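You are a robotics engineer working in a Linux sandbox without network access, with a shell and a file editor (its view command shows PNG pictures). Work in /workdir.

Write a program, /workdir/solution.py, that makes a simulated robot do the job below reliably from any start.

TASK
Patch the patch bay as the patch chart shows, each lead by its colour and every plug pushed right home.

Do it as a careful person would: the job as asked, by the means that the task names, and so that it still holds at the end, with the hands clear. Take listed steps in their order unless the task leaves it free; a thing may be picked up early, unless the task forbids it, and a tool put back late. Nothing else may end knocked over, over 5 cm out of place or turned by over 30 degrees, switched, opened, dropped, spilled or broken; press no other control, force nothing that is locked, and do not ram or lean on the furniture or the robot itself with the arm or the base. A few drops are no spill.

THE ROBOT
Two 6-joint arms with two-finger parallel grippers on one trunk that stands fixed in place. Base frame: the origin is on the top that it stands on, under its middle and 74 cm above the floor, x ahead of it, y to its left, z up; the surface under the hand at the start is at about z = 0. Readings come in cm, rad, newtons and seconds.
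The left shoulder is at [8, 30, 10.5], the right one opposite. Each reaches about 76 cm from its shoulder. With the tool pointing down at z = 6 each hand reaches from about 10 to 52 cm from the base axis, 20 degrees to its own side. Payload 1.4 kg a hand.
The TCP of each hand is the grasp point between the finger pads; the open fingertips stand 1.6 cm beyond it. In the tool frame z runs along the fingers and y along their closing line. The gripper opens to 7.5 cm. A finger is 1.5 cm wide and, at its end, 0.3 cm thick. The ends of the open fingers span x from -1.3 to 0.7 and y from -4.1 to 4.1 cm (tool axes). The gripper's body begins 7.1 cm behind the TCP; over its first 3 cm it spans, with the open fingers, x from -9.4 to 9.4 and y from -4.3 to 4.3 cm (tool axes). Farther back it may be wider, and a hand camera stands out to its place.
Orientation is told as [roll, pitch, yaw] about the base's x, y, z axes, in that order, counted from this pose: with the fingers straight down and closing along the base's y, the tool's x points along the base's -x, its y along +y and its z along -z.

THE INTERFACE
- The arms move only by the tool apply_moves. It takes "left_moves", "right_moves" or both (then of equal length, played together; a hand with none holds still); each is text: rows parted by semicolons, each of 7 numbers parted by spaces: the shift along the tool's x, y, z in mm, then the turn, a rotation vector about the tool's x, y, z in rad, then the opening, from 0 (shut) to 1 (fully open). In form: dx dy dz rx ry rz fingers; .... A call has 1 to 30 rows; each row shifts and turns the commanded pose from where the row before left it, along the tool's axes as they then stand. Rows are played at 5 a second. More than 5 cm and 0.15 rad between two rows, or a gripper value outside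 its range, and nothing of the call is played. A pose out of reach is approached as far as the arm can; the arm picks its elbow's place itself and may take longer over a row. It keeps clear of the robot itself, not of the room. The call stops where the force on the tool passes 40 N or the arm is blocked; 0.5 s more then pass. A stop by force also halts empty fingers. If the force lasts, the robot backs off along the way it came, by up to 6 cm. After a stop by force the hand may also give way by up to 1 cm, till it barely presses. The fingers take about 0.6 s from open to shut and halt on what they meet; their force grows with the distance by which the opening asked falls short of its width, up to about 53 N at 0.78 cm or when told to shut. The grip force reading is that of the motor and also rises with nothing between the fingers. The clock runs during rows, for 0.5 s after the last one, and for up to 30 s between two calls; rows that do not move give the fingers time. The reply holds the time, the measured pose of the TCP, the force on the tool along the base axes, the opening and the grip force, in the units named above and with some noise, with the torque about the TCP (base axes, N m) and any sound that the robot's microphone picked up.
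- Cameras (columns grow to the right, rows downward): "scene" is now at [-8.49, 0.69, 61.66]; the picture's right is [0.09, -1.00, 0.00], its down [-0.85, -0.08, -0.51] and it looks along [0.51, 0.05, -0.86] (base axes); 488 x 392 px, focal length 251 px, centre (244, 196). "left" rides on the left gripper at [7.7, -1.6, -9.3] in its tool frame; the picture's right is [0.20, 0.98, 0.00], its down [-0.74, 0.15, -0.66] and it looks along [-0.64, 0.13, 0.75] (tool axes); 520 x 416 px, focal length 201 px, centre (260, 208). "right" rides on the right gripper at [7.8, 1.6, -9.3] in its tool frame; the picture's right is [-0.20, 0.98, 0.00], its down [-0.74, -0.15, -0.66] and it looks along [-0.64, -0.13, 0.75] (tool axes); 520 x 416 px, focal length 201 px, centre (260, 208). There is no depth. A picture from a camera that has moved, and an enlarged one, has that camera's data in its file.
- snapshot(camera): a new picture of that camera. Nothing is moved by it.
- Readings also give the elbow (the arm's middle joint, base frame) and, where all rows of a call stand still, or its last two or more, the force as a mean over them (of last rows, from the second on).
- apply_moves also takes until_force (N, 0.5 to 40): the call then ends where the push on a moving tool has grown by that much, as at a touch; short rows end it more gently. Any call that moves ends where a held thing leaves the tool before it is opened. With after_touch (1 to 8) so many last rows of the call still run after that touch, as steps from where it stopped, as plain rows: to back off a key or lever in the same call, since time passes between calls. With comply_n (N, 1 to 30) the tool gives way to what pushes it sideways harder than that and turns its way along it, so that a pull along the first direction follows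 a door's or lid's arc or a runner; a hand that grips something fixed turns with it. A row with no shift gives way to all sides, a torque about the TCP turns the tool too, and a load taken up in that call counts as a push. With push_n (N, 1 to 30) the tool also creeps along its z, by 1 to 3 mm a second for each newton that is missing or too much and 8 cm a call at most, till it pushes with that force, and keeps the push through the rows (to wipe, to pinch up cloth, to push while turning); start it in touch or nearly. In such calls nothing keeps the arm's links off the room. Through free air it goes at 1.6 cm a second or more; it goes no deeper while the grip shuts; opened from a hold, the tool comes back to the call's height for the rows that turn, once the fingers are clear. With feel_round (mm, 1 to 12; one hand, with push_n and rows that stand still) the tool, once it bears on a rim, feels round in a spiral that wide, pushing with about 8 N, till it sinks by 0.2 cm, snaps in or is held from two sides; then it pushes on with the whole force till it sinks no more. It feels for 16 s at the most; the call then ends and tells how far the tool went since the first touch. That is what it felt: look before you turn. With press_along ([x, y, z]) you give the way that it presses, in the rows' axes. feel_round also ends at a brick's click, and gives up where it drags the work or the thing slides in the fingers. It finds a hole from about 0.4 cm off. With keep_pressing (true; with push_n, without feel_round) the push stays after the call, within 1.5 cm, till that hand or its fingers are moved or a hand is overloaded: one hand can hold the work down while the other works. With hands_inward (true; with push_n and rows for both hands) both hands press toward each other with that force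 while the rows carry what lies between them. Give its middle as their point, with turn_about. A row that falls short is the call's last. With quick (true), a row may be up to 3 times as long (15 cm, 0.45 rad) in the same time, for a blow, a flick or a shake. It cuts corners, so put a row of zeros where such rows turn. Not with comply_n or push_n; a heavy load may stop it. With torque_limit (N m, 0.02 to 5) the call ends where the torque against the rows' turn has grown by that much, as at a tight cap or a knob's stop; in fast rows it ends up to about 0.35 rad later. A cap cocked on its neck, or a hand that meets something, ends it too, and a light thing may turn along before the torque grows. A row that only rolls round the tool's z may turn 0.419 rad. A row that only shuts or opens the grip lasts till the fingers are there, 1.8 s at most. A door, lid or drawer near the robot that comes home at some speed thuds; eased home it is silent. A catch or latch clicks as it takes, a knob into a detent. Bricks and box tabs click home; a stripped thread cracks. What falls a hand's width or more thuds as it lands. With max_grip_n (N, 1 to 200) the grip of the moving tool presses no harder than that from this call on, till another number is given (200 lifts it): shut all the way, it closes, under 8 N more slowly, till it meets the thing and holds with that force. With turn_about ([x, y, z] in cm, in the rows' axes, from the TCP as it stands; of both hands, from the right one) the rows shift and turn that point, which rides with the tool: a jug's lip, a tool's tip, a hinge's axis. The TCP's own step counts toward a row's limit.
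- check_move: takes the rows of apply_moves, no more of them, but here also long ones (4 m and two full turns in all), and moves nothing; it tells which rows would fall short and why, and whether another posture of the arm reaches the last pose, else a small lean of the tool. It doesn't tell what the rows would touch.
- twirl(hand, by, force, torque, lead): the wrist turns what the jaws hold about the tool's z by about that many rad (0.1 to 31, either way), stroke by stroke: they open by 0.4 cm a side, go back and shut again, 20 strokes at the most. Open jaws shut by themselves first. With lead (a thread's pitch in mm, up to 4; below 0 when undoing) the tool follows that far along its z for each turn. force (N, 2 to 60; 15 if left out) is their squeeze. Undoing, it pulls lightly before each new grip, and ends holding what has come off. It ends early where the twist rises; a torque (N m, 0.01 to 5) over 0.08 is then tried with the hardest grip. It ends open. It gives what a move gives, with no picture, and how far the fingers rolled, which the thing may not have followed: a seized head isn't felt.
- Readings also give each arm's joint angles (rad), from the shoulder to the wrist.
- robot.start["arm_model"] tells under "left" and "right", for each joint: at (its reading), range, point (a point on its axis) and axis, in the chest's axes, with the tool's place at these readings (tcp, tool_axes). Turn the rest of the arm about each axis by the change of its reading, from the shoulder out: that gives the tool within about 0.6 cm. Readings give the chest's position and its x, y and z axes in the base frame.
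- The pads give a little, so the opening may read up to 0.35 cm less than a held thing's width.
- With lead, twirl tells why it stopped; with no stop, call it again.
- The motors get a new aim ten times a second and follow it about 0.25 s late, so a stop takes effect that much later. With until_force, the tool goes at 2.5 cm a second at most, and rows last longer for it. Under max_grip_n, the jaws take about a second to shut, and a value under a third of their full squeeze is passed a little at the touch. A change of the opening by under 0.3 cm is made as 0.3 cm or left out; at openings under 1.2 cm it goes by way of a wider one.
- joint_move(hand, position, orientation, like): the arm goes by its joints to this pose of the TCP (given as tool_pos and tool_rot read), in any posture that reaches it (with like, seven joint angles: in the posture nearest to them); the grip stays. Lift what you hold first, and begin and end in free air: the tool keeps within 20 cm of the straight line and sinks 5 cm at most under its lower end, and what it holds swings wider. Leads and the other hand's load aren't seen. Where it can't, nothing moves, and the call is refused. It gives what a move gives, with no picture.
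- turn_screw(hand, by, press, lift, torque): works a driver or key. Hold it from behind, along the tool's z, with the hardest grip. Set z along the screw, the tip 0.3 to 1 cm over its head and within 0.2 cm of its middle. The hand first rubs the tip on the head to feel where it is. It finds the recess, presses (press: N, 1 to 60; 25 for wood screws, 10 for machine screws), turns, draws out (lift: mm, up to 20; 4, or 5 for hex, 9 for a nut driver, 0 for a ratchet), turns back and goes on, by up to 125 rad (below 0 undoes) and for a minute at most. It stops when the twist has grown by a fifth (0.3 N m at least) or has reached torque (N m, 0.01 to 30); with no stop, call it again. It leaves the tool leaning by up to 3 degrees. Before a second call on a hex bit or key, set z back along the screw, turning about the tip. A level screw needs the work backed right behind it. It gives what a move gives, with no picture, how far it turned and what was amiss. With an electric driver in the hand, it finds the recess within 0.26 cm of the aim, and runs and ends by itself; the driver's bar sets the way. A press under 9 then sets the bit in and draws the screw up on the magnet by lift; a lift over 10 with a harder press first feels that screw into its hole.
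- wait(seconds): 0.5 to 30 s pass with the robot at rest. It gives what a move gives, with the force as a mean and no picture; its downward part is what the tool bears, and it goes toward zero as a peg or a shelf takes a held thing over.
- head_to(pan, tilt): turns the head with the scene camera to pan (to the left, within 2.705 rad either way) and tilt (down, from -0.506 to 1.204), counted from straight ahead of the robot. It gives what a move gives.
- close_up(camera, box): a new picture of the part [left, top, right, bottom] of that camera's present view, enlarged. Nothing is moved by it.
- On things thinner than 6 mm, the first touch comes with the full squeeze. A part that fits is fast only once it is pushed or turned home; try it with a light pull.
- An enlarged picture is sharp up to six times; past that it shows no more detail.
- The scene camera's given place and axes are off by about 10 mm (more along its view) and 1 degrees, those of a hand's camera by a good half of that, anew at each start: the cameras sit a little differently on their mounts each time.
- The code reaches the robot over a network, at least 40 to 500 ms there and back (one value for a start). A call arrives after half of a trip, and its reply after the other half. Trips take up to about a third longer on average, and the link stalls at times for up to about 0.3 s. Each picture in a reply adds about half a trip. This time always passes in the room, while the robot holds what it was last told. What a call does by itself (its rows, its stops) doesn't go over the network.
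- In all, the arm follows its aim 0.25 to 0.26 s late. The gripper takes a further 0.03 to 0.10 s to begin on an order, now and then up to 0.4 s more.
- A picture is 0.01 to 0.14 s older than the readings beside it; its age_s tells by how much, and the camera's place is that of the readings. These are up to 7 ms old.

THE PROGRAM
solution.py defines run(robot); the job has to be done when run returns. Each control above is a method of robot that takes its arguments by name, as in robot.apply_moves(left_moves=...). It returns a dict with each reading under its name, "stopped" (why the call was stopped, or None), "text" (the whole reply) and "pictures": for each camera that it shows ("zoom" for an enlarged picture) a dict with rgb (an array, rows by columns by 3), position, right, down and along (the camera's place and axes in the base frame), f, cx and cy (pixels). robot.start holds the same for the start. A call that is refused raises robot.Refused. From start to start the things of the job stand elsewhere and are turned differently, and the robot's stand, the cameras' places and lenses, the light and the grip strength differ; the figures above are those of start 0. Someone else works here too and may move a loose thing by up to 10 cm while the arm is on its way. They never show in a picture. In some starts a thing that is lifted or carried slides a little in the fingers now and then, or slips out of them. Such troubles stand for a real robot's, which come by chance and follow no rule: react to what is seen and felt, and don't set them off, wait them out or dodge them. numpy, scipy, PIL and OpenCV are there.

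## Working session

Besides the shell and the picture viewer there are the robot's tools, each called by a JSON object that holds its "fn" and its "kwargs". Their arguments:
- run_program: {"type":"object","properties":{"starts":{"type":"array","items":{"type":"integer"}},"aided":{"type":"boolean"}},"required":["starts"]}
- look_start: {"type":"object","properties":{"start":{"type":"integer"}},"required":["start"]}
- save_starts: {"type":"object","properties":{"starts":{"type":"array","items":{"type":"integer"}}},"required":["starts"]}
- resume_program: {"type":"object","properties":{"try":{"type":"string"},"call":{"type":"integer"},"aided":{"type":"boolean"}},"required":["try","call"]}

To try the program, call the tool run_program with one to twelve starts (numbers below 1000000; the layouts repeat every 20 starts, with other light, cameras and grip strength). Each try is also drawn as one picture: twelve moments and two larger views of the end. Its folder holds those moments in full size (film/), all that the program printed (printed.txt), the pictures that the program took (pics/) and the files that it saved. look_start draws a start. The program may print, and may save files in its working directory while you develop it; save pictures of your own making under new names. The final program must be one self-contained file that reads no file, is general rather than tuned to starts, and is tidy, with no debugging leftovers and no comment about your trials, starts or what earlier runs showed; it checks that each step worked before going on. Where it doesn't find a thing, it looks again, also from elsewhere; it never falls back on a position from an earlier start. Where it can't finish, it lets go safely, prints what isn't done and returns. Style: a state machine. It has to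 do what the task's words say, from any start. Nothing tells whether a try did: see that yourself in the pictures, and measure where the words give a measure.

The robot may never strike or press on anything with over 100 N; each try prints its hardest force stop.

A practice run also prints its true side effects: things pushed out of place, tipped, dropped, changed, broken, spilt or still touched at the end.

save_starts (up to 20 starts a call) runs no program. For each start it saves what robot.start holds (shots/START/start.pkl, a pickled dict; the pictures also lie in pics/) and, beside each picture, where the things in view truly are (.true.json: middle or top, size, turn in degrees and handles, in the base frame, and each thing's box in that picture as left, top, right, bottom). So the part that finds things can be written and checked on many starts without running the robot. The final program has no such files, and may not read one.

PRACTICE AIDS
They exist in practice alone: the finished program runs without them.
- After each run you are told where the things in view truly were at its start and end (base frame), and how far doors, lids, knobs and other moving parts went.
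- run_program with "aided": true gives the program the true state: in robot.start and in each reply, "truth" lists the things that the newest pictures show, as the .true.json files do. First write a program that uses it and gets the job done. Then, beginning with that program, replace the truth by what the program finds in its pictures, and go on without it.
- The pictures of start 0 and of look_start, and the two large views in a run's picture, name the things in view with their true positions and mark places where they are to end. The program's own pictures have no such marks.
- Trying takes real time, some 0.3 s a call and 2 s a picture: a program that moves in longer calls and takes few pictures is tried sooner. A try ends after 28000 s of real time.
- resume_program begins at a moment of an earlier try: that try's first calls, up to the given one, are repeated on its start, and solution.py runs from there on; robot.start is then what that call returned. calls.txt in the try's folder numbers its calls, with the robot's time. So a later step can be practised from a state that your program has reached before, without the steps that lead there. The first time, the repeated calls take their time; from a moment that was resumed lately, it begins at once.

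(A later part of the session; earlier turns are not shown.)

View /workdir/v/a.png

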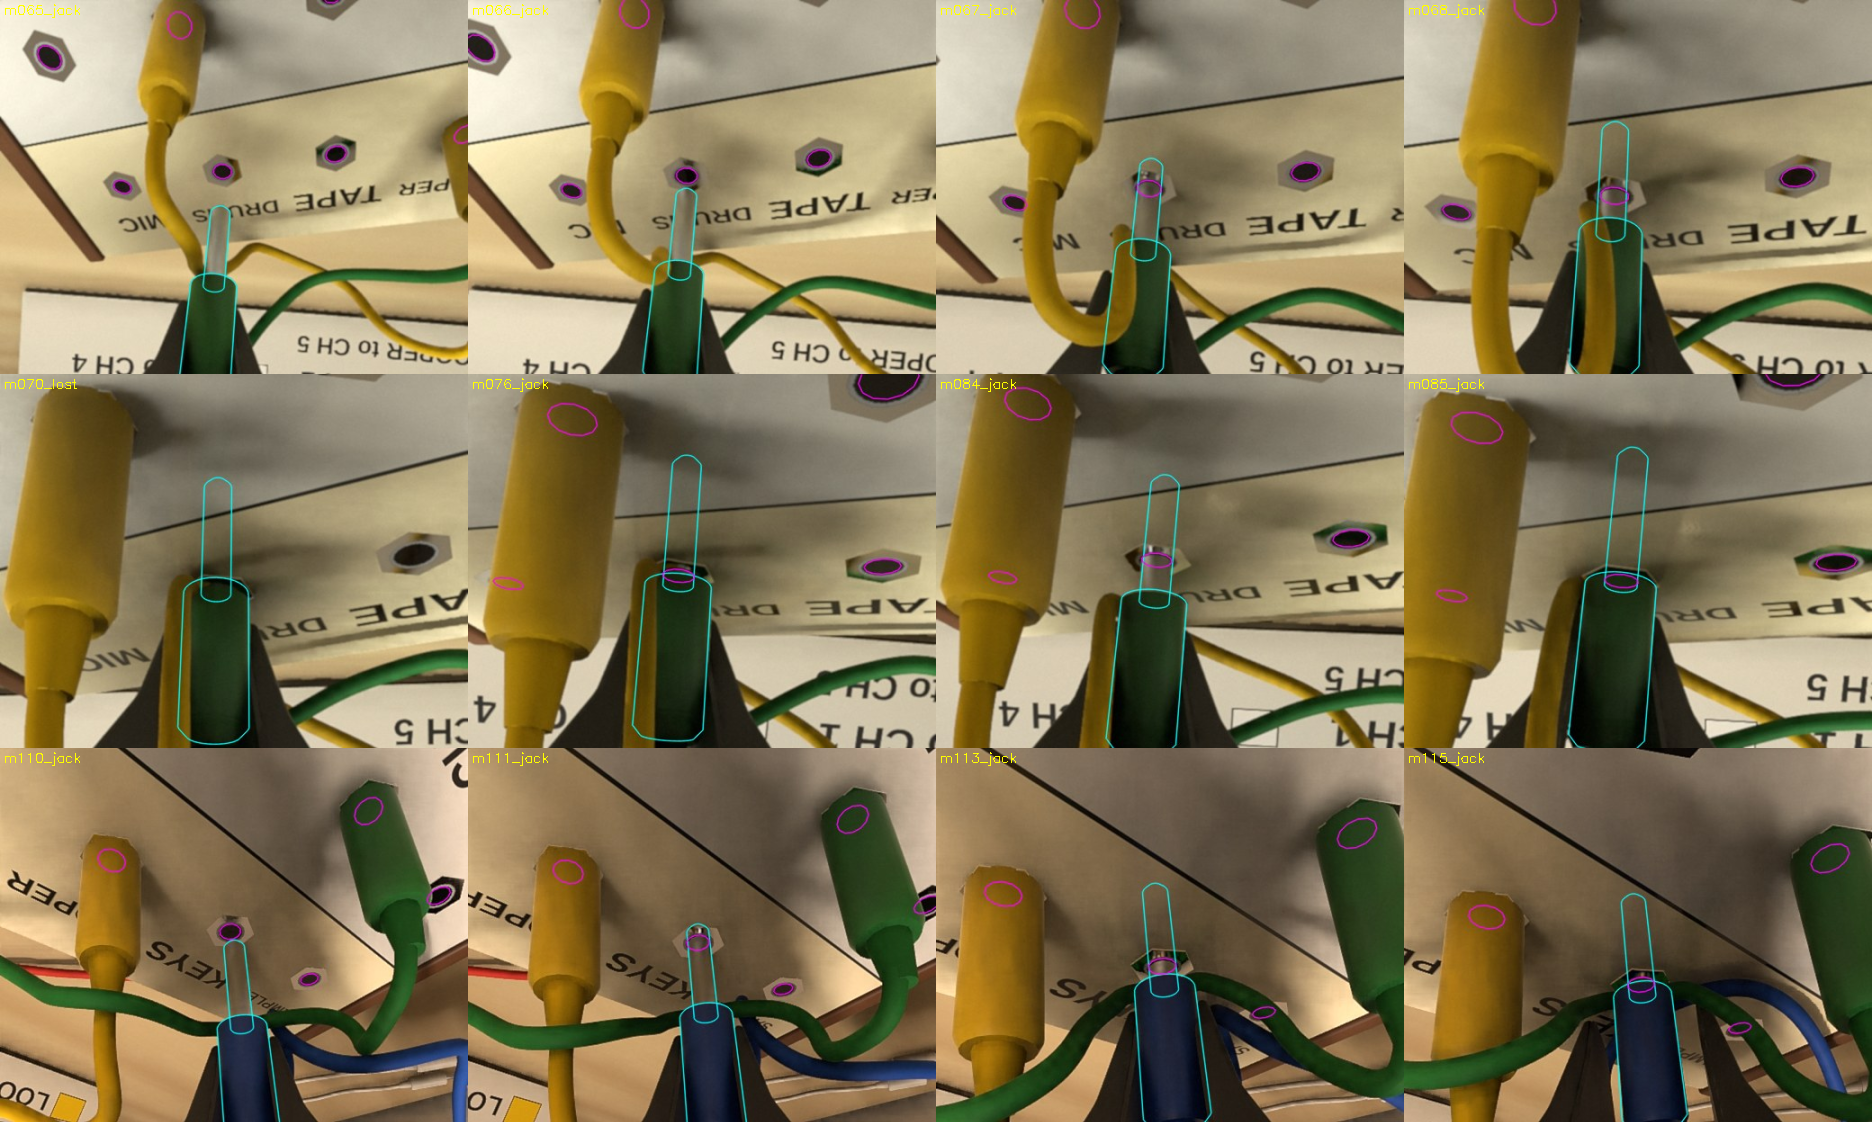

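View /workdir/runs/039_start86/film.png

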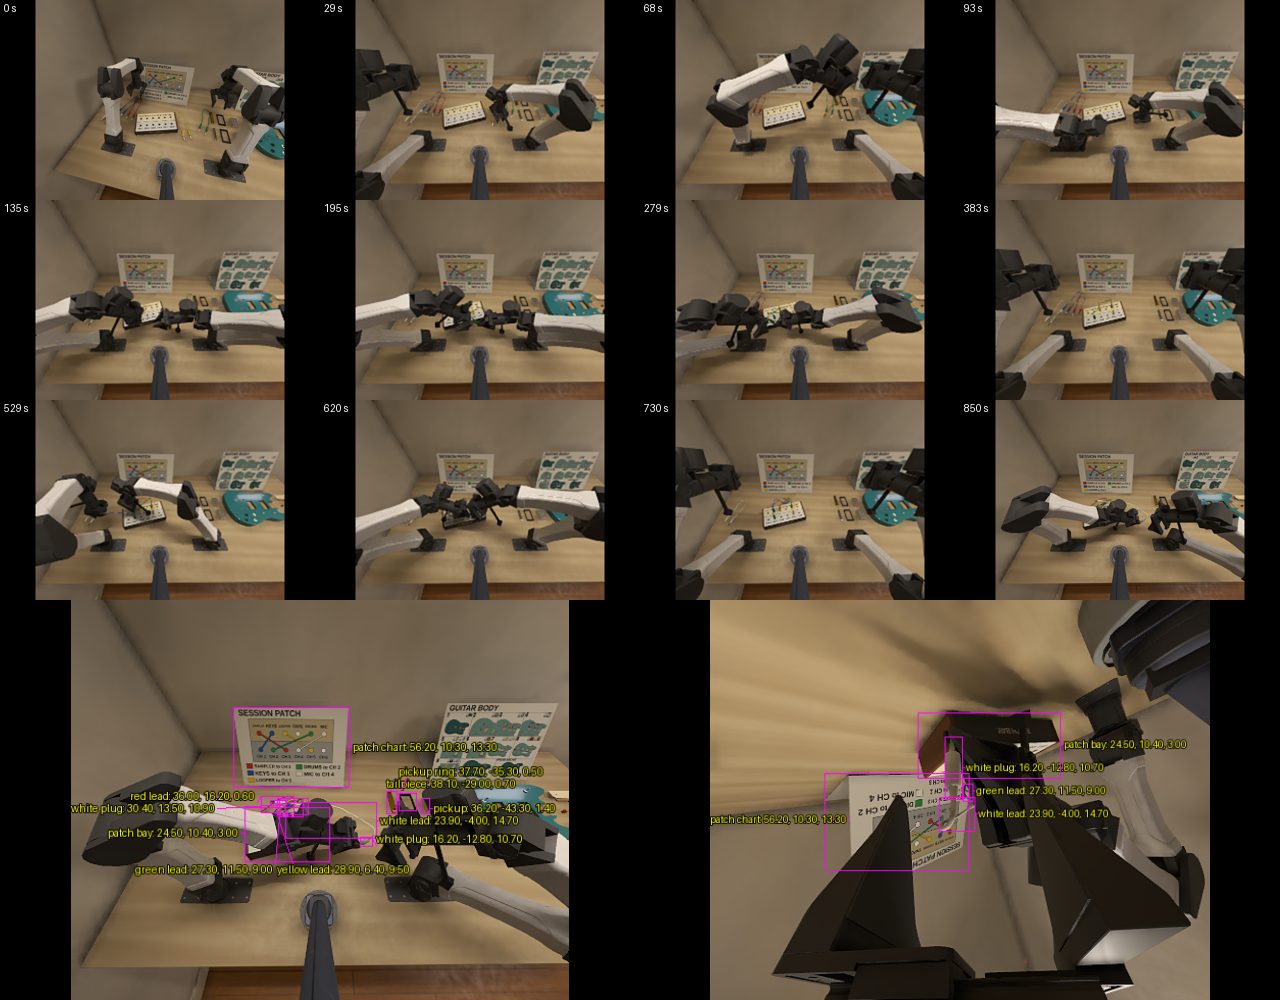

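```bash
cd /workdir && wc -l src/*.py && cat src/k_job.py
```

```text
    80 src/a_head.py
    99 src/b_view.py
   248 src/c_plug.py
   107 src/d_bay.py
    96 src/e_chart.py
   233 src/f_arm.py
   473 src/g_plan.py
   333 src/h_eyes.py
   723 src/k_job.py
    33 src/x_debug.py
  2425 total
# ---------------------------------------------------------------- the job

PUSHES = (14, 18, 22, 24)              # newtons, one for each round of rocking
LOOKOUTS = ((40, 25, -75), (20, 14, -10), (26, 30, 0))      # x, y and bearing from which the left hand looks round
PIN_WIDTH, BARREL_WIDTH = (0.3, 0.8), (1.0, 1.55)           # what the fingers read when they hold these
TRIES = 14                             # setbacks that one lead may cost
STRIKES = 5                            # setbacks in a row before the hands lay their plugs down


class State(enum.Enum):
    SET_UP = enum.auto()
    SURVEY = enum.auto()
    SEARCH = enum.auto()
    APPROACH = enum.auto()
    PICK = enum.auto()
    FREE = enum.auto()
    SHIFT = enum.auto()
    OFFER = enum.auto()
    TAKE = enum.auto()
    DRAW = enum.auto()
    AIM = enum.auto()
    ENTER = enum.auto()
    PRESS = enum.auto()
    REGRIP = enum.auto()
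    PULL = enum.auto()
    RELEASE = enum.auto()
    REVISIT = enum.auto()
    RECOVER = enum.auto()
    DONE = enum.auto()


class Patcher:
    """The state machine. Each state is a method that returns the next one."""

    def __init__(self, robot):
        self.link = Link(robot)
        self.arms = {arm.side: arm for arm in (Arm(self.link, 'left'), Arm(self.link, 'right'))}
        self.giver, self.taker = self.arms.values()
        self.room = Room(self.arms)
        self.head = self.chart = self.print_ = None
        self.setbacks = Counter()      # by colour
        self.strikes = 0
        self.sides = {}                # the side from which a lead was last picked up, by colour
        self.catches = {}              # where a lead is caught under the bay, by colour
        self.fumbles = Counter()       # tries at the loose plug of a lead that is half patched, by colour
        self.proud = {}                # jacks whose plug isn't known to be home, and how often it was revisited
        self.pinched = set()           # jacks where something has kept a plug from going home
        self.discord = {side: np.zeros(3) for side in self.arms}   # how far a taker finds a plug from where its giver reads it
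        # The lead in hand: its colour, the plug to pick and how, where the rest of it lies and how it was laid out.
        self.colour = self.plug = self.by_pin = self.grasp = self.bias = self.end = self.laid = None
        # The plug being plugged in: its jack, the hand's bearing, and how deep it is in at least.
        self.jack = self.held = self.target = self.yaw = self.least = self.regripped = None

    def run(self):
        state = State.SET_UP
        while state is not State.DONE:
            note('=====', state.name, self.colour, self.jack, self.link.readings['clock'])  #DBG
            try:
                state = getattr(self, state.name.lower())()
            except (Setback, self.link.robot.Refused) as trouble:
                print(f'{state.name}: {trouble}')
                note('SETBACK', state.name, trouble)  #DBG
                self.setbacks[self.colour] += 1
                self.strikes += getattr(trouble, 'strikes', 1)
                self.room.vary(self.setbacks[self.colour])
                state = State.RECOVER
        self.report()

    def report(self):
        if self.chart is None:
            print('Not done: the bay and its chart were not made out, so nothing is patched.')
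            return
        left = [f'{colour} in {("back", "front")[row]} jack {column + 1}'
                for colour in self.chart for row, column in self.open_jacks(colour)]
        left += [f'the plug in {("back", "front")[row]} jack {column + 1} pushed home' for row, column in self.proud]
        print('Not done: ' + ', '.join(left) if left else 'All leads are patched.')

    # -- what is known

    def open_jacks(self, colour):
        return [jack for jack in enumerate(self.chart[colour]) if jack not in self.room.seated]

    def plugged_jack(self, colour):
        return next((jack for jack, other in self.room.seated.items() if other == colour), None)

    def tether(self, arm):
        """The rear of the present lead's other plug, if that is plugged in or in the other hand."""
        other, jack = self.arms[-arm.side], self.plugged_jack(self.colour)
        if other.load is not None:
            return rear(placed(other.load, other.pose))
        return None if jack is None else self.room.mouth(jack) + 2 * BARREL_HALF * UP

    def leash(self, arm):
        """The point that holds the present lead, and how far from it the hand may lay its plug."""
        if self.colour in self.catches:
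            return self.catches[self.colour], flat_distance(self.catches[self.colour], arm.pose.p) - 1
        return (arm.pose.p, np.inf) if self.tether(arm) is None else (self.tether(arm), TETHER - 4)

    def pickers(self, colour):
        """The sides that may pick a lead up: those whose other hand reaches its jacks well."""
        merits = {side: min(plugging_way(self.room, self.arms[-side], jack)[0] for jack in self.open_jacks(colour))
                  for side in self.arms}
        return [side for side in merits if merits[side] > max(merits.values()) - 2.5]

    def depth(self):
        """How deep the pin is in its jack, by the last look."""
        return max(self.target.depth(self.held.plug), self.least)

    def onward(self):
        """The state that follows from what the hands hold."""
        if self.taker.load is None:
            return State.SURVEY if self.giver.load is None else State.OFFER
        unheld = self.giver.load is None and self.plugged_jack(self.colour) is None
        return State.DRAW if unheld and self.setbacks[self.colour] < TRIES - 3 else State.AIM

    def check_grip(self, arm, width):
        if not width[0] < arm.gap < width[1]:
            arm.load = None
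            raise Setback(f"the {arm.hand} hand hasn't got the {self.colour} plug: its fingers are {arm.gap} cm apart")

    # -- moving about

    def is_parked(self, arm):
        return np.linalg.norm(arm.pose.p - parked(arm.side).p) < 3

    def travel(self, arm, goal, then=()):
        """Takes a hand to a pose by the best way that the robot allows."""
        first = steps(arm.pose, ready(arm.side), 3.0, 0.13) if self.is_parked(arm) else []
        way = route(self.room, arm, first[-1] if first else arm.pose, goal, allowed=lambda way: arm.reaches(first + way))
        arm.follow([*first, *way, *then])

    def carry(self, goal):
        """Takes the taker to a pose at the bay. The giver comes along if it holds the lead's other plug."""
        if self.giver.load is None:
            self.travel(self.taker, goal)
            return
        self.check_grip(self.giver, PIN_WIDTH)
        wait = waiting_pose(self.room, self.giver, [goal, self.target.pose(self.held.plug, self.yaw, -2.0)])
        note('wait', wait.p, wait.R[:, 2])  #DBG
        self.link.follow(in_step({arm: route(self.room, arm, arm.pose, pose, alone=True)
                                  for arm, pose in ((self.giver, wait), (self.taker, goal))}))

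    def park(self, arm):
        if not self.is_parked(arm):
            self.travel(arm, ready(arm.side), steps(ready(arm.side), parked(arm.side), 3.0, 0.13))

    def back_off(self, arm, shift):
        """A short straight move, as far as it doesn't take the arm's links into anything."""
        def space(pose):
            return self.room.space(Figure(arm.side, pose, arm.gap).body)

        least, way = min(space(arm.pose) - 0.2, 0.5), steps(arm.pose, eased(arm.side, shifted(arm.pose, shift)), 2.0, 0.12)
        arm.follow(list(itertools.takewhile(lambda pose: space(pose) > least, way)) or [arm.pose])

    def lay_down(self, arm):
        """Puts the hand's plug on the table where it can be picked up again."""
        lay = resting_pose(self.room, arm.side, arm.pose, arm.load, self.pickers(self.colour), *self.leash(arm))
        if lay is None:
            raise Setback('there is no free place for the plug')
        self.travel(arm, shifted(lay, 2.5 * UP))
        arm.glide(lay, 1.0)
        arm.grip(BARREL_GAP)
        arm.load = None
        self.back_off(arm, 4 * UP)

    # -- finding out what to do next

    def set_up(self):
        """Clears the view, then reads the bay and the chart."""
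        for arm in self.arms.values():
            self.park(arm)
            for lean in (-0.3, -0.3, None):
                if calibrate(arm) or lean is None:
                    break
                arm.glide(Pose(arm.pose.p, arm.pose.R @ turn([0, -lean, 0])))
        self.head = Head(self.link, HEAD_TILT - 0.08 * self.setbacks[None])
        panel, view = self.head.find_bay(blank_print(), JACK_PATCHES)
        self.print_ = top_view(view, view.grey, panel, PRINT_HALF, PRINT_SCALE)[0]
        self.room.bay = self.head.set_level(panel)
        self.room.edges = [table_edge(self.head.lens, side) for side in (1, -1)]
        self.chart, self.room.board = self.head.read_chart()
        print('Chart (back jack, front jack):', {colour: (a + 1, b + 1) for colour, (a, b) in self.chart.items()})
        note('edges', self.room.edges, 'board', self.room.board.p, self.room.board.R[:, 0])  #DBG
        return State.SURVEY

    def survey(self):
        """Checks the bay, finds the loose plugs and chooses the next one."""
        self.colour, self.strikes = None, 0
        for arm in self.arms.values():
            self.park(arm)
        self.check_bay()
        wanted = [colour for colour in self.chart if self.open_jacks(colour) and self.setbacks[colour] < TRIES]
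        for self.jack, visits in self.proud.items():
            if visits < (1 if wanted else 4):
                self.colour = self.room.seated[self.jack]
                self.set_giver(-max(self.arms, key=lambda side: plugging_way(self.room, self.arms[side], self.jack)[0]))
                return State.REVISIT
        if not wanted:
            return State.DONE
        self.room.vary(0)
        self.find_loose()
        self.find_catches()
        begun = [colour for colour in wanted if self.plugged_jack(colour) is not None]
        if self.choose(begun or wanted):
            return State.APPROACH
        self.colour = min(begun or wanted, key=lambda colour: self.setbacks[colour])
        if not begun:
            return State.SEARCH
        # The loose plug is out of reach or sight: its lead is unplugged to draw it into the open.
        self.jack, self.fumbles[self.colour] = self.plugged_jack(self.colour), 0
        self.proud.pop(self.jack, None)
        self.set_giver(self.sides[self.colour])
        self.setbacks[self.colour] += 1
        return State.REVISIT

    def set_giver(self, side):
        self.giver, self.taker = self.arms[side], self.arms[-side]

    def check_bay(self):
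        """Finds the bay again, and takes a jack that shows empty off the list of those done."""
        panel, view = self.head.find_bay(self.print_, JACK_PATCHES + LABEL_PATCHES, self.room.bay)
        self.room.bay = level_pose(panel)
        mark(view, 'bay', panel=panel, whole=True)  #DBG
        for jack in list(self.room.seated):
            patch = (*JACKS[jack][:2], 1.0, 1.0)
            worths = match_patches(view, self.print_, [patch], panel, 0.25)[2]
            if worths.max(initial=0) > 0.85:
                print(f'The {self.room.seated.pop(jack)} plug has come out of its jack.')
                note('NOTE came out', jack)  #DBG
                self.proud.pop(jack, None)

    def find_loose(self):
        """Lists the plugs that the head sees lying about."""
        views = [self.head.look(np.array([[x, y * side, 0] for x in (8, 50) for y in (-4, 50)])) for side in (1, -1)]
        self.room.loose = []
        for colour in filter(self.open_jacks, self.chart):
            plugs = best_apart([plug for view in views for plug in lying_plugs(view, self.room, colour)])
            self.room.loose += [(colour, plug) for plug in plugs if self.may_be(colour, plug)][:len(self.open_jacks(colour))]
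        for view in views: mark(view, 'survey', [p for _, p in self.room.loose], whole=True)  #DBG
        note('loose', [(c[0], p.centre.round(1).tolist(), round(bearing(p.axis)), round(p.score, 2)) for c, p in self.room.loose])  #DBG

    def may_be(self, colour, plug):
        """Whether a plug that seems to lie there can be the loose one of its lead."""
        if colour == self.colour and self.taker.load is not None:
            return flat_distance(plug.centre, self.taker.pose.p) < CABLE
        jack = self.plugged_jack(colour)
        return jack is None or flat_distance(plug.centre, self.room.mouth(jack)) < CABLE

    def find_catches(self):
        """Notes which of the leads that lie as they were found run under the bay."""
        for colour in set(self.chart) - set(self.sides):
            found = [self.room.catch(plug) for other, plug in self.room.loose if other == colour]
            place, length = max(found, key=lambda catch: catch[1], default=(None, 0))
            self.catches.pop(colour, None)
            if length > 0:
                self.catches[colour] = place
        note('catches', self.catches)  #DBG

    def choose(self, wanted):
        """Settles on a loose plug and a hand for it: caught leads first, then near ones."""
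        choices = []
        for colour in wanted:
            caught, begun, pickers = colour in self.catches, self.plugged_jack(colour) is not None, self.pickers(colour)
            plugs = [plug for other, plug in self.room.loose if other == colour and self.fumbles[colour] < 2]
            self.room.vary(self.setbacks[colour])
            for k, (plug, by_pin) in enumerate(itertools.product(plugs, {begun, not caught})):
                grasp = best_grasp(self.room, plug, pickers if by_pin else self.arms, by_pin)
                if grasp is None:
                    continue
                end = next((other.centre for other in plugs if other is not plug), plug.centre)
                cost = grasp.cost + 0.7 * self.setbacks[colour] + 12 * max(0.6 - plug.score, 0) + 4 * self.room.whims[-1 - k]
                if caught:
                    cost += 0.3 * flat_distance(plug.centre, self.catches[colour]) - 12
                else:
                    # The lead's bend turns with the plug, and its other end should not come round toward the bay.
                    swings_back = grasp.side * (end - plug.centre) @ np.cross(plug.axis, UP) > 0
                    cost += 5 * (not by_pin) + 2 * swings_back - 3 * (colour in self.sides) + 0.08 * abs(plug.centre + end)[1]
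                choices.append((cost, colour, plug, by_pin, grasp.side, end))
        if choices:
            _, self.colour, self.plug, self.by_pin, side, self.end = min(choices, key=lambda choice: choice[0])
            self.set_giver(side)
< truncated lines 294-440 >
...p) > 3 and leeway(joints_for(arm.side, front)) > 0.04
                and self.room.clearance(arm.side, front, arm.gap, arm.load) > 1):
            self.travel(arm, front)
        self.travel(arm, way.give)
        self.check_grip(arm, PIN_WIDTH)
        if np.linalg.norm(arm.pose.p - way.give.p) > 2 and tether is None:
            self.catches[self.colour] = self.room.catch(self.plug)[0]
            return State.SHIFT
        self.yaw, self.end = way.yaw, way.give.p
        return State.TAKE

    def close_in(self, yaw):
        """Shuts the taker's fingers round the offered barrel. Gives the plug in its axes, or None after backing off."""
        taker, offered = self.taker, placed(self.giver.load, self.giver.pose)
        plug = offered._replace(centre=offered.centre + self.discord[taker.side])
        goal = planned = barrel_hold(plug, yaw)
        # Wide fingers pass a cable that leans aside, but would take in one that hangs down again.
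        taker.opening, gap = 1.0, LOOKING_GAP if self.plugged_jack(self.colour) is None else WIDE_GAP
        self.travel(taker, stand_off(planned, 5))
        for look, distance in enumerate((2.2, 0, 0, 0, 0)):
            plug = sight_offered(taker, self.colour, plug._replace(axis=unit(plug.axis + offered.axis)), 1.0 if look else 2.8)
            if plug is None:
                break
            if look == 1:
                self.discord[taker.side] += 0.6 * (plug.centre - offered.centre - self.discord[taker.side])
            taker.opening = gap / STROKE
            seen = within(plug, taker.pose)
            note('offer', *seen[:2])  #DBG
            if np.all(np.abs(seen.centre - HOLD) < np.array([0.35, 0.3, 0.3]) + 0.1 * max(look - 2, 0)):
                taker.grip(0)
                if BARREL_WIDTH[0] < taker.gap < BARREL_WIDTH[1]:
                    return seen._replace(centre=seen.centre * [1, 0, 1], axis=unit(seen.axis * [1, 0, 1]))
                note('NOTE gap', taker.gap)  #DBG
                taker.grip(gap)
                break
            if look > 2 and np.linalg.norm(taker.pose.p - goal.p) > 0.9:
                note('NOTE stalled')  #DBG
                break
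            x, _, z = within(plug, planned).axis
            hold = barrel_hold(plug, yaw, np.clip(np.degrees(np.arctan2(x, z)), HOLD_ANGLE - 5, HOLD_ANGLE + 6))
            goal = stand_off(hold, distance)
            taker.glide(goal, 1.0)
        taker.glide(stand_off(planned, 5), 1.5)
        return None

    def take(self):
        """The taker takes the plug by its barrel, and the giver makes room."""
        giver, taker = self.giver, self.taker
        for swing in (0, 15, -15):
            self.check_grip(giver, PIN_WIDTH)
            seen = self.close_in(self.yaw + swing * giver.side)
            if seen is not None:
                break
        else:
            raise Setback(f"the {taker.hand} hand doesn't get round the {self.colour} plug")
        giver.grip(LETTING_GAP)
        giver.load, taker.load, self.laid, self.strikes = None, seen, None, 0
        self.held = Held(taker, self.colour, seen)
        giver.glide(backed_off(giver.pose), 2.0)
        self.park(giver)
        self.held.measure()
        return self.onward()

    def draw(self):
        """Lifts the lead till it hangs free and lays it out straight, so that the giver can pick its second plug."""
        arm = self.taker
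        self.check_grip(arm, BARREL_WIDTH)
        if self.room.from_bay(arm.pose.p * [1, 1, 0] + UP) < 2:
            self.back_off(arm, UP * max(HANG_Z - 8 - arm.pose.p[2], 1))
        last = within(self.plug, self.laid) if self.laid and self.plug.score else None
        others = [plug for colour, plug in self.room.loose if colour != self.colour]
        way = drawing_way(self.room, arm, others, last) or drawing_way(self.room, arm, others, None)
        if not way:
            return State.AIM
        (hang, low, end), laid = way
        likely = placed(last or Plug(SPAN * heading(0), heading(0), 0.0), laid)._replace(score=0.0)
        note('draw', hang.p, round(bearing(hang.R[:, 2])), end.p, round(bearing(-end.R[:, 0])), end.R[:, 2], 'likely', likely.centre, last is not None)  #DBG
        hoist = [arm.pose, *route(self.room, arm, arm.pose, hang)]
        arm.follow([pose for a, b in zip(hoist, hoist[1:]) for pose in steps(a, b, 1.6, 0.12)] + [hang] * 12)
        arm.follow(sweep(arm.side, hang, low, 1.5) + sweep(arm.side, low, end, 1.5))
        self.check_grip(arm, BARREL_WIDTH)
        self.find_loose()
        self.plug = max([plug for colour, plug in self.room.loose if colour == self.colour], default=likely,
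                        key=lambda plug: plug.score - 0.02 * flat_distance(plug.centre, likely.centre))
        note('drawn', self.plug.centre - likely.centre, round(bearing(self.plug.axis) - bearing(likely.axis)), within(self.plug, laid).centre)  #DBG
        self.end, self.by_pin, self.laid = end.p, True, laid
        return State.APPROACH

    # -- plugging in

    def find_jack(self):
        """Finds the panel from a little way off, then takes the hand over the jack."""
        held, target, arm = self.held, self.target, self.taker
        for back in (7, 10, 4, 13):
            self.yaw = plugging_way(self.room, arm, self.jack, held.plug)[1]
            if leeway(joints_for(arm.side, target.pose(held.plug, self.yaw, -PIN_LENGTH))) < 0:
                raise Setback(f"the {arm.hand} hand doesn't reach the jack", STRIKES)
            aside = -back * heading(self.yaw) @ target.panel.R.T
            self.carry(eased(arm.side, target.pose(held.plug, self.yaw, 4.5, aside)))
            if arm.load is not None:
                held.measure()
                arm.load = held.plug
            expected = target.mouth
            if not target.search():
                continue
            self.room.bay = level_pose(target.panel)
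            if flat_distance(target.mouth, expected) < 4:
                self.carry(target.pose(held.plug, self.yaw, 2.6))
                return
        raise Setback("the hand's camera doesn't find the panel")

    def aim(self):
        """Brings the plug's tip square over a jack: first the one on the taker's side, which twists the lead less."""
        self.jack = max(self.open_jacks(self.colour), key=lambda jack: self.taker.side * JACKS[jack][1])
        self.target = Target(self.taker, self.room, self.print_, self.jack)
        self.find_jack()
        self.held.measure()
        if not self.held.views:
            raise Setback(f"the {self.colour} plug isn't to be seen in the fingers")
        return State.ENTER

    def come_down(self):
        """Lowers the tip to just over the jack, setting it right on the way."""
        held, target, arm = self.held, self.target, self.taker
        for _ in range(5):
            if not target.look(held):
                self.find_jack()
                continue
            off = target.offset(held.tip)
            if not held.views:
                arm.glide(target.pose(held.plug, self.yaw, 2.0), 1.0)
                held.measure()
            elif np.linalg.norm(off[:2]) < 0.22 and off[2] < 1.1:
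                return
            arm.follow(steps(arm.pose, target.pose(held.plug, self.yaw, 1.4), 0.8, 0.05)
                       + [target.pose(held.plug, self.yaw, height) for height in (1.0, 0.7)])

    def enter(self):
        """Sets the tip into the jack's mouth. After a miss it aims the other way, or sweeps any cable off the jack."""
        held, target, arm = self.held, self.target, self.taker
        self.link.snapped, self.least, self.regripped, aside = False, 0.0, False, np.zeros(3)
        for attempt in range(6):
            self.come_down()
            way = [(0.45, 0.0), (0.3, 0.0)]
            if attempt % 3 == 2 or self.jack in self.pinched:
                side = 1.8 * heading(bearing(target.panel.R[:, 0]) + 45 + 90 * (attempt + int(self.setbacks[self.colour])))
                way = [(0.9, side), (0.3, side), *((0.1, k * side) for k in np.linspace(1, -1, 8)), (0.5, -0.4 * side), *way]
            way += [(height, 0.0) for height in (0, -0.3, -0.7, -1.1)]
            arm.follow([target.pose(held.plug, self.yaw, height, aside + shift) for height, shift in way], free=False)
            target.look(held)
            if self.depth() > 0.5 and np.linalg.norm(target.offset(held.root)[:2]) < 0.8:
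                self.room.seated[self.jack], self.proud[self.jack], arm.load = self.colour, 0, None
                return State.PRESS
            aside = (aside - 0.6 * target.offset(held.tip)) * [1, 1, 0] + 0.04 * attempt * heading(137 * attempt)
            aside *= 0.33 / max(np.linalg.norm(aside), 0.33)
            self.back_off(arm, 2.5 * UP)
            held.measure()
        raise Setback(f"the {self.colour} plug doesn't find its jack", 3)

    def looks_home(self):
        return self.target.look(self.held) and self.held.seen and -0.07 < self.depth() - PIN_LENGTH < 0.15

    def press(self):
        """Rocks the plug about the jack's mouth under a growing push till it is home."""
        held, target, arm = self.held, self.target, self.taker
        tip = held.tip
        for push in PUSHES[:None if self.regripped else -1]:
            upright = target.pose(held.plug, self.yaw, -min(self.depth() + 1.2, PIN_LENGTH + 0.2))
            rocks = [np.radians(4) * heading(45 * k) for k in range(9)]
            path = [Pose(target.mouth + turn(w) @ (upright.p - target.mouth), turn(w) @ upright.R)
                    for w in (np.zeros(3), *rocks, np.zeros(3))]
            arm.follow(path, free=False, push=-push * UP)
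            home = self.looks_home()
            # The hand has sunk as far as the plug, but for what the plug may have slid in the fingers.
            self.least = max(self.least, -target.offset(tip)[2] - 0.9)
            note('press', push, 'snap' * self.link.snapped, round(self.least, 2), round(self.depth(), 2))  #DBG
            if self.link.snapped or home and push > 20:
                return State.RELEASE
            if push > PUSHES[0] and self.depth() < 1.4:
                return State.PULL
            if arm.gap < BARREL_WIDTH[0] or (held.tip - tip) @ held.plug.axis < -0.7:
                break
        return State.PULL if self.regripped else State.REGRIP

    def regrip(self):
        """Takes a new hold on the plug that stands in its jack, as it may have slid in the fingers."""
        held, target, arm = self.held, self.target, self.taker
        self.regripped = True
        arm.relax()
        arm.grip(LETTING_GAP)
        target.look(held)
        depth = np.clip(self.depth(), 0.8, PIN_LENGTH)
        arm.glide(target.pose(HELD, self.yaw, 0.2 - depth), 0.6)
        arm.grip(0)
        if arm.gap < 0.2:
            self.unseat()
        self.check_grip(arm, BARREL_WIDTH)
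        held.plug, held.views = within(Plug(target.mouth + (TIP - depth) * UP, -UP, 1.0), target.hand), []
        target.look(held)
        return State.PRESS if self.jack in self.proud else State.PULL

    def unseat(self):
        del self.room.seated[self.jack]
        self.proud.pop(self.jack, None)

    def pull(self):
        """Draws the plug out of its jack: it doesn't go home, or its lead has to be laid anew."""
        held, target, arm = self.held, self.target, self.taker
        stuck, out = self.jack in self.proud, target.pose(held.plug, self.yaw, 3.0)
        arm.relax()
        arm.follow(steps(arm.pose, out, 0.7, 0.05), free=False)
        arm.relax()
        self.proud.setdefault(self.jack, 0)
        self.check_grip(arm, BARREL_WIDTH)
        if arm.pose.p[2] < out.p[2] - 2.5:
            raise Setback(f"the {self.colour} plug doesn't come out")
        self.unseat()
        arm.load = held.plug
        if stuck:
            self.pinched.add(self.jack)
            raise Setback(f"the {self.colour} plug doesn't go home")
        return self.onward()

    def release(self):
        """Lets go of the plug and makes sure that it stands home."""
        arm = self.taker
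        arm.relax()
        arm.grip(LETTING_GAP)
        if not self.link.snapped and not self.looks_home():
            if self.regripped:
                raise Setback(f"the {self.colour} plug doesn't stay home")
            return State.REGRIP
        note('released', round(self.depth(), 2))  #DBG
        del self.proud[self.jack]
        self.strikes = 0
        self.back_off(arm, arm.pose.R @ [0, 0, -3.0] + 4 * UP)
        return self.onward()

    def revisit(self):
        """Comes down with open fingers round a plug that stands in its jack."""
        arm = self.taker
        arm.opening, self.link.snapped, self.least = LETTING_GAP / STROKE, False, PIN_LENGTH
        if self.jack in self.proud:
            self.proud[self.jack] += 1
            self.least = 1.5
        self.held, self.target = Held(arm, self.colour, HELD), Target(arm, self.room, self.print_, self.jack)
        self.find_jack()
        if not self.target.look():
            raise Setback("the hand's camera has lost the panel")
        arm.glide(self.target.pose(HELD, self.yaw, -2.0), 0.8)
        return State.REGRIP

    # -- after a setback

    def recover(self):
        """Goes on with the plugs that are still held. After too many setbacks they are laid on the table."""
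        go_on = self.strikes < STRIKES and self.setbacks[self.colour] < TRIES
        widths = {self.giver: PIN_WIDTH, self.taker: BARREL_WIDTH}
        for arm in sorted(widths, key=lambda arm: arm.load is not None):
            self.attempt(arm.relax)
            if arm.load is not None and arm.gap > PIN_WIDTH[0]:
                if self.room.from_bay(placed(arm.load, arm.pose).centre) < TIP + 1:
                    self.attempt(self.back_off, arm, 4.5 * UP)
                if go_on and widths[arm][0] < arm.gap < widths[arm][1]:
                    continue
                self.attempt(self.lay_down, arm)
            arm.load = None
            self.retire(arm)
        if self.setbacks[None] >= STRIKES:
            return State.DONE
        return State.SET_UP if self.chart is None else self.onward()

    def retire(self, arm):
        """Opens a hand and parks it, in whatever way works."""
        if self.is_parked(arm):
            return
        self.attempt(arm.grip, LETTING_GAP)
        outward = heading(bearing(arm.pose.p - SHOULDER * [1, arm.side, 1]))
        if not self.attempt(self.back_off, arm, arm.pose.R @ [0.5, 0, -5.0]):
            self.attempt(self.back_off, arm, 5 * outward + 2 * UP)
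        if not self.attempt(self.park, arm):
            self.attempt(arm.swing_to, parked(arm.side))

    def attempt(self, action, *arguments):
        """Tells whether an action worked."""
        try:
            action(*arguments)
        except (Setback, self.link.robot.Refused) as trouble:
            print(f'RECOVER: {trouble}')
            note('NOTE recover', action.__name__, str(trouble)[:50])  #DBG
            return False
        return True


def run(robot):
    Patcher(robot).run()
```

```bash
cd /workdir && sed -n 222,385p src/k_job.py
```

```text
        self.room.bay = level_pose(panel)
        mark(view, 'bay', panel=panel, whole=True)  #DBG
        for jack in list(self.room.seated):
            patch = (*JACKS[jack][:2], 1.0, 1.0)
            worths = match_patches(view, self.print_, [patch], panel, 0.25)[2]
            if worths.max(initial=0) > 0.85:
                print(f'The {self.room.seated.pop(jack)} plug has come out of its jack.')
                note('NOTE came out', jack)  #DBG
                self.proud.pop(jack, None)

    def find_loose(self):
        """Lists the plugs that the head sees lying about."""
        views = [self.head.look(np.array([[x, y * side, 0] for x in (8, 50) for y in (-4, 50)])) for side in (1, -1)]
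        self.room.loose = []
        for colour in filter(self.open_jacks, self.chart):
            plugs = best_apart([plug for view in views for plug in lying_plugs(view, self.room, colour)])
            self.room.loose += [(colour, plug) for plug in plugs if self.may_be(colour, plug)][:len(self.open_jacks(colour))]
        for view in views: mark(view, 'survey', [p for _, p in self.room.loose], whole=True)  #DBG
        note('loose', [(c[0], p.centre.round(1).tolist(), round(bearing(p.axis)), round(p.score, 2)) for c, p in self.room.loose])  #DBG

    def may_be(self, colour, plug):
        """Whether a plug that seems to lie there can be the loose one of its lead."""
        if colour == self.colour and self.taker.load is not None:
            return flat_distance(plug.centre, self.taker.pose.p) < CABLE
        jack = self.plugged_jack(colour)
        return jack is None or flat_distance(plug.centre, self.room.mouth(jack)) < CABLE

    def find_catches(self):
        """Notes which of the leads that lie as they were found run under the bay."""
        for colour in set(self.chart) - set(self.sides):
            found = [self.room.catch(plug) for other, plug in self.room.loose if other == colour]
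            place, length = max(found, key=lambda catch: catch[1], default=(None, 0))
            self.catches.pop(colour, None)
            if length > 0:
                self.catches[colour] = place
        note('catches', self.catches)  #DBG

    def choose(self, wanted):
        """Settles on a loose plug and a hand for it: caught leads first, then near ones."""
        choices = []
        for colour in wanted:
            caught, begun, pickers = colour in self.catches, self.plugged_jack(colour) is not None, self.pickers(colour)
            plugs = [plug for other, plug in self.room.loose if other == colour and self.fumbles[colour] < 2]
            self.room.vary(self.setbacks[colour])
            for k, (plug, by_pin) in enumerate(itertools.product(plugs, {begun, not caught})):
                grasp = best_grasp(self.room, plug, pickers if by_pin else self.arms, by_pin)
                if grasp is None:
                    continue
                end = next((other.centre for other in plugs if other is not plug), plug.centre)
                cost = grasp.cost + 0.7 * self.setbacks[colour] + 12 * max(0.6 - plug.score, 0) + 4 * self.room.whims[-1 - k]
                if caught:
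                    cost += 0.3 * flat_distance(plug.centre, self.catches[colour]) - 12
                else:
                    # The lead's bend turns with the plug, and its other end should not come round toward the bay.
                    swings_back = grasp.side * (end - plug.centre) @ np.cross(plug.axis, UP) > 0
                    cost += 5 * (not by_pin) + 2 * swings_back - 3 * (colour in self.sides) + 0.08 * abs(plug.centre + end)[1]
                choices.append((cost, colour, plug, by_pin, grasp.side, end))
        if choices:
            _, self.colour, self.plug, self.by_pin, side, self.end = min(choices, key=lambda choice: choice[0])
            self.set_giver(side)
            self.room.vary(self.setbacks[self.colour])
            self.fumbles[self.colour] += self.plugged_jack(self.colour) is not None
        return bool(choices)

    def search(self):
        """Looks for a plug with the hands' cameras, which also see behind the bay and under the leads."""
        for arm in self.arms.values():
            for x, y, yaw in LOOKOUTS:
                self.travel(arm, eased(arm.side, Pose(np.array([x, y * arm.side, 15.0]), tool_axes(yaw * arm.side, 0))))
                view = arm.look().placed(arm.pose)
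                self.room.loose = [(colour, plug) for colour, plug in self.room.loose if colour != self.colour]
                self.room.loose += [(self.colour, plug) for plug in lying_plugs(view, self.room, self.colour)[:2]]
                mark(view, 'search', [p for _, p in self.room.loose])  #DBG
                if self.choose([self.colour]):
                    self.park(self.taker)
                    return State.APPROACH
            self.park(arm)
        raise Setback(f'no {self.colour} plug is in view and within reach')

    # -- picking up

    def plan_grasp(self):
        """The grasp in the hand's own readings, which are off from the room by `bias`."""
        plug = self.plug._replace(centre=self.plug.centre - self.bias)
        for self.by_pin in (True, False) if self.by_pin and self.tether(self.giver) is None else (self.by_pin,):
            self.grasp = best_grasp(self.room, plug, [self.giver.side], self.by_pin, 0.0)
            if self.grasp is not None:
                note('grasp', self.by_pin, round(self.grasp.cost, 1), self.giver.hand, self.grasp.pose.p, self.grasp.pose.R[:, 2], self.grasp.gap, 'bias', self.bias)  #DBG
                return shifted(self.grasp.pose, self.bias)
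        raise Setback(f'the {self.colour} plug lies where the {self.giver.hand} hand cannot take it')

    def adopt_plug(self, seen):
        """Takes the hand's sight of the chosen plug for the last one; a small difference is put down to the readings."""
        bias = (self.bias + seen.centre - self.plug.centre) * [1, 1, 0]
        self.bias = bias if np.linalg.norm(bias) < 2.2 else np.zeros(3)
        self.room.loose = [(colour, plug) for colour, plug in self.room.loose if plug is not self.plug]
        self.plug = seen

    def approach(self):
        """Brings the hand over the plug, and follows the plug if it has been moved."""
        arm = self.giver
        arm.opening, self.bias = LOOKING_GAP / STROKE, np.zeros(3)
        for _ in range(3):
            pose = self.plan_grasp()
            hovers = [eased(arm.side, shifted(pose, pose.R @ [x, 0, z])) for x, z in ((-3.5, -7), (0, -7), (2, -7), (0, -11))]
            self.travel(arm, max(hovers, key=lambda hover: min(self.room.clearance(arm.side, hover, LOOKING_GAP), 1.5)))
            view, expected = arm.look().placed(arm.pose), self.plug
            found = [plug for plug in lying_plugs(view, self.room, self.colour, expected.centre, 13) if self.may_be(self.colour, plug)]
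            mark(view, 'hover', found, whole=True, colour=self.colour, guess=expected)  #DBG
            note('hover', [((p.centre - expected.centre).round(1).tolist(), round(bearing(p.axis)), round(p.score, 2)) for p in found])  #DBG
            if not any(flat_distance(plug.centre, expected.centre) < 3 for plug in found):
                found += filter(None, [sight_lying(arm, self.colour, expected)])
            if not found:
                break
            seen = max(found, key=lambda plug: plug.score - 0.1 * min(flat_distance(plug.centre, expected.centre), 4))
            stayed = flat_distance(seen.centre, expected.centre) < 3 and abs(seen.axis @ expected.axis) > 0.85
            self.adopt_plug(seen._replace(axis=np.sign(seen.axis @ expected.axis) * seen.axis) if stayed else seen)
            if stayed:
                return State.PICK
        raise Setback(f"the {self.colour} plug isn't where it was seen")

    def line_up(self):
        """Holds the hand just over the plug till a close look agrees with where it is; gives the grasp."""
        arm, pose = self.giver, self.plan_grasp()
        for _ in range(3):
            above = shifted(pose, -2.5 * pose.R[:, 2])
            if self.room.clearance(arm.side, shifted(above, -self.bias), LOOKING_GAP) < 0:
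                arm.opening = self.grasp.gap / STROKE
            if np.linalg.norm(rotvec(arm.pose.R.T @ pose.R)) > 0.6:
                self.travel(arm, eased(arm.side, shifted(above, 2 * UP)))
            arm.glide(above, 2.0)
            seen = sight_lying(arm, self.colour, self.plug)
            if seen is None:
                raise Setback(f"the {self.colour} plug isn't under the hand")
            self.adopt_plug(seen)
            pose = self.plan_grasp()
            if np.linalg.norm(pose.p - 2.5 * pose.R[:, 2] - arm.pose.p) < 1.8 and np.linalg.norm(rotvec(arm.pose.R.T @ pose.R)) < 0.3:
                break
        return pose

    def pinch(self, pose, inward):
        """Comes down to a grasp and shuts the fingers, `inward` cm farther from the plug's tip."""
        arm, ahead = self.giver, heading(bearing(self.plug.axis))
        arm.opening, goal = self.grasp.gap / STROKE, shifted(pose, -inward * ahead)
        near = shifted(goal, 1.8 * (UP if self.by_pin else -pose.R[:, 2]))
        arm.follow(steps(arm.pose, near, 0.6, 0.06) + steps(near, shifted(goal, -0.3 * UP), 0.6, 0.06), free=False)
        arm.grip(0)
        for _ in range(2):
            if self.by_pin and PIN_WIDTH[1] <= arm.gap < BARREL_WIDTH[1]:
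                # The fingers' slanted edges have met the barrel.
                arm.grip(self.grasp.gap)
                goal = shifted(goal, 0.55 * ahead)
                arm.follow([shifted(goal, 0.6 * UP), shifted(goal, 0.6 * UP), goal, shifted(goal, -0.3 * UP)], free=False)
                arm.grip(0)

    def pick(self):
        """Takes the plug by its pin, or by its barrel if it first has to be freed or laid elsewhere."""
        arm = self.giver
        for miss in range(2):
            if miss:
                arm.grip(LOOKING_GAP)
            pose = self.line_up()
            self.pinch(pose, self.by_pin * (0.5 * miss + 0.4 * (self.plug.axis[2] < -0.15)))
            if arm.gap > PIN_WIDTH[0]:
```

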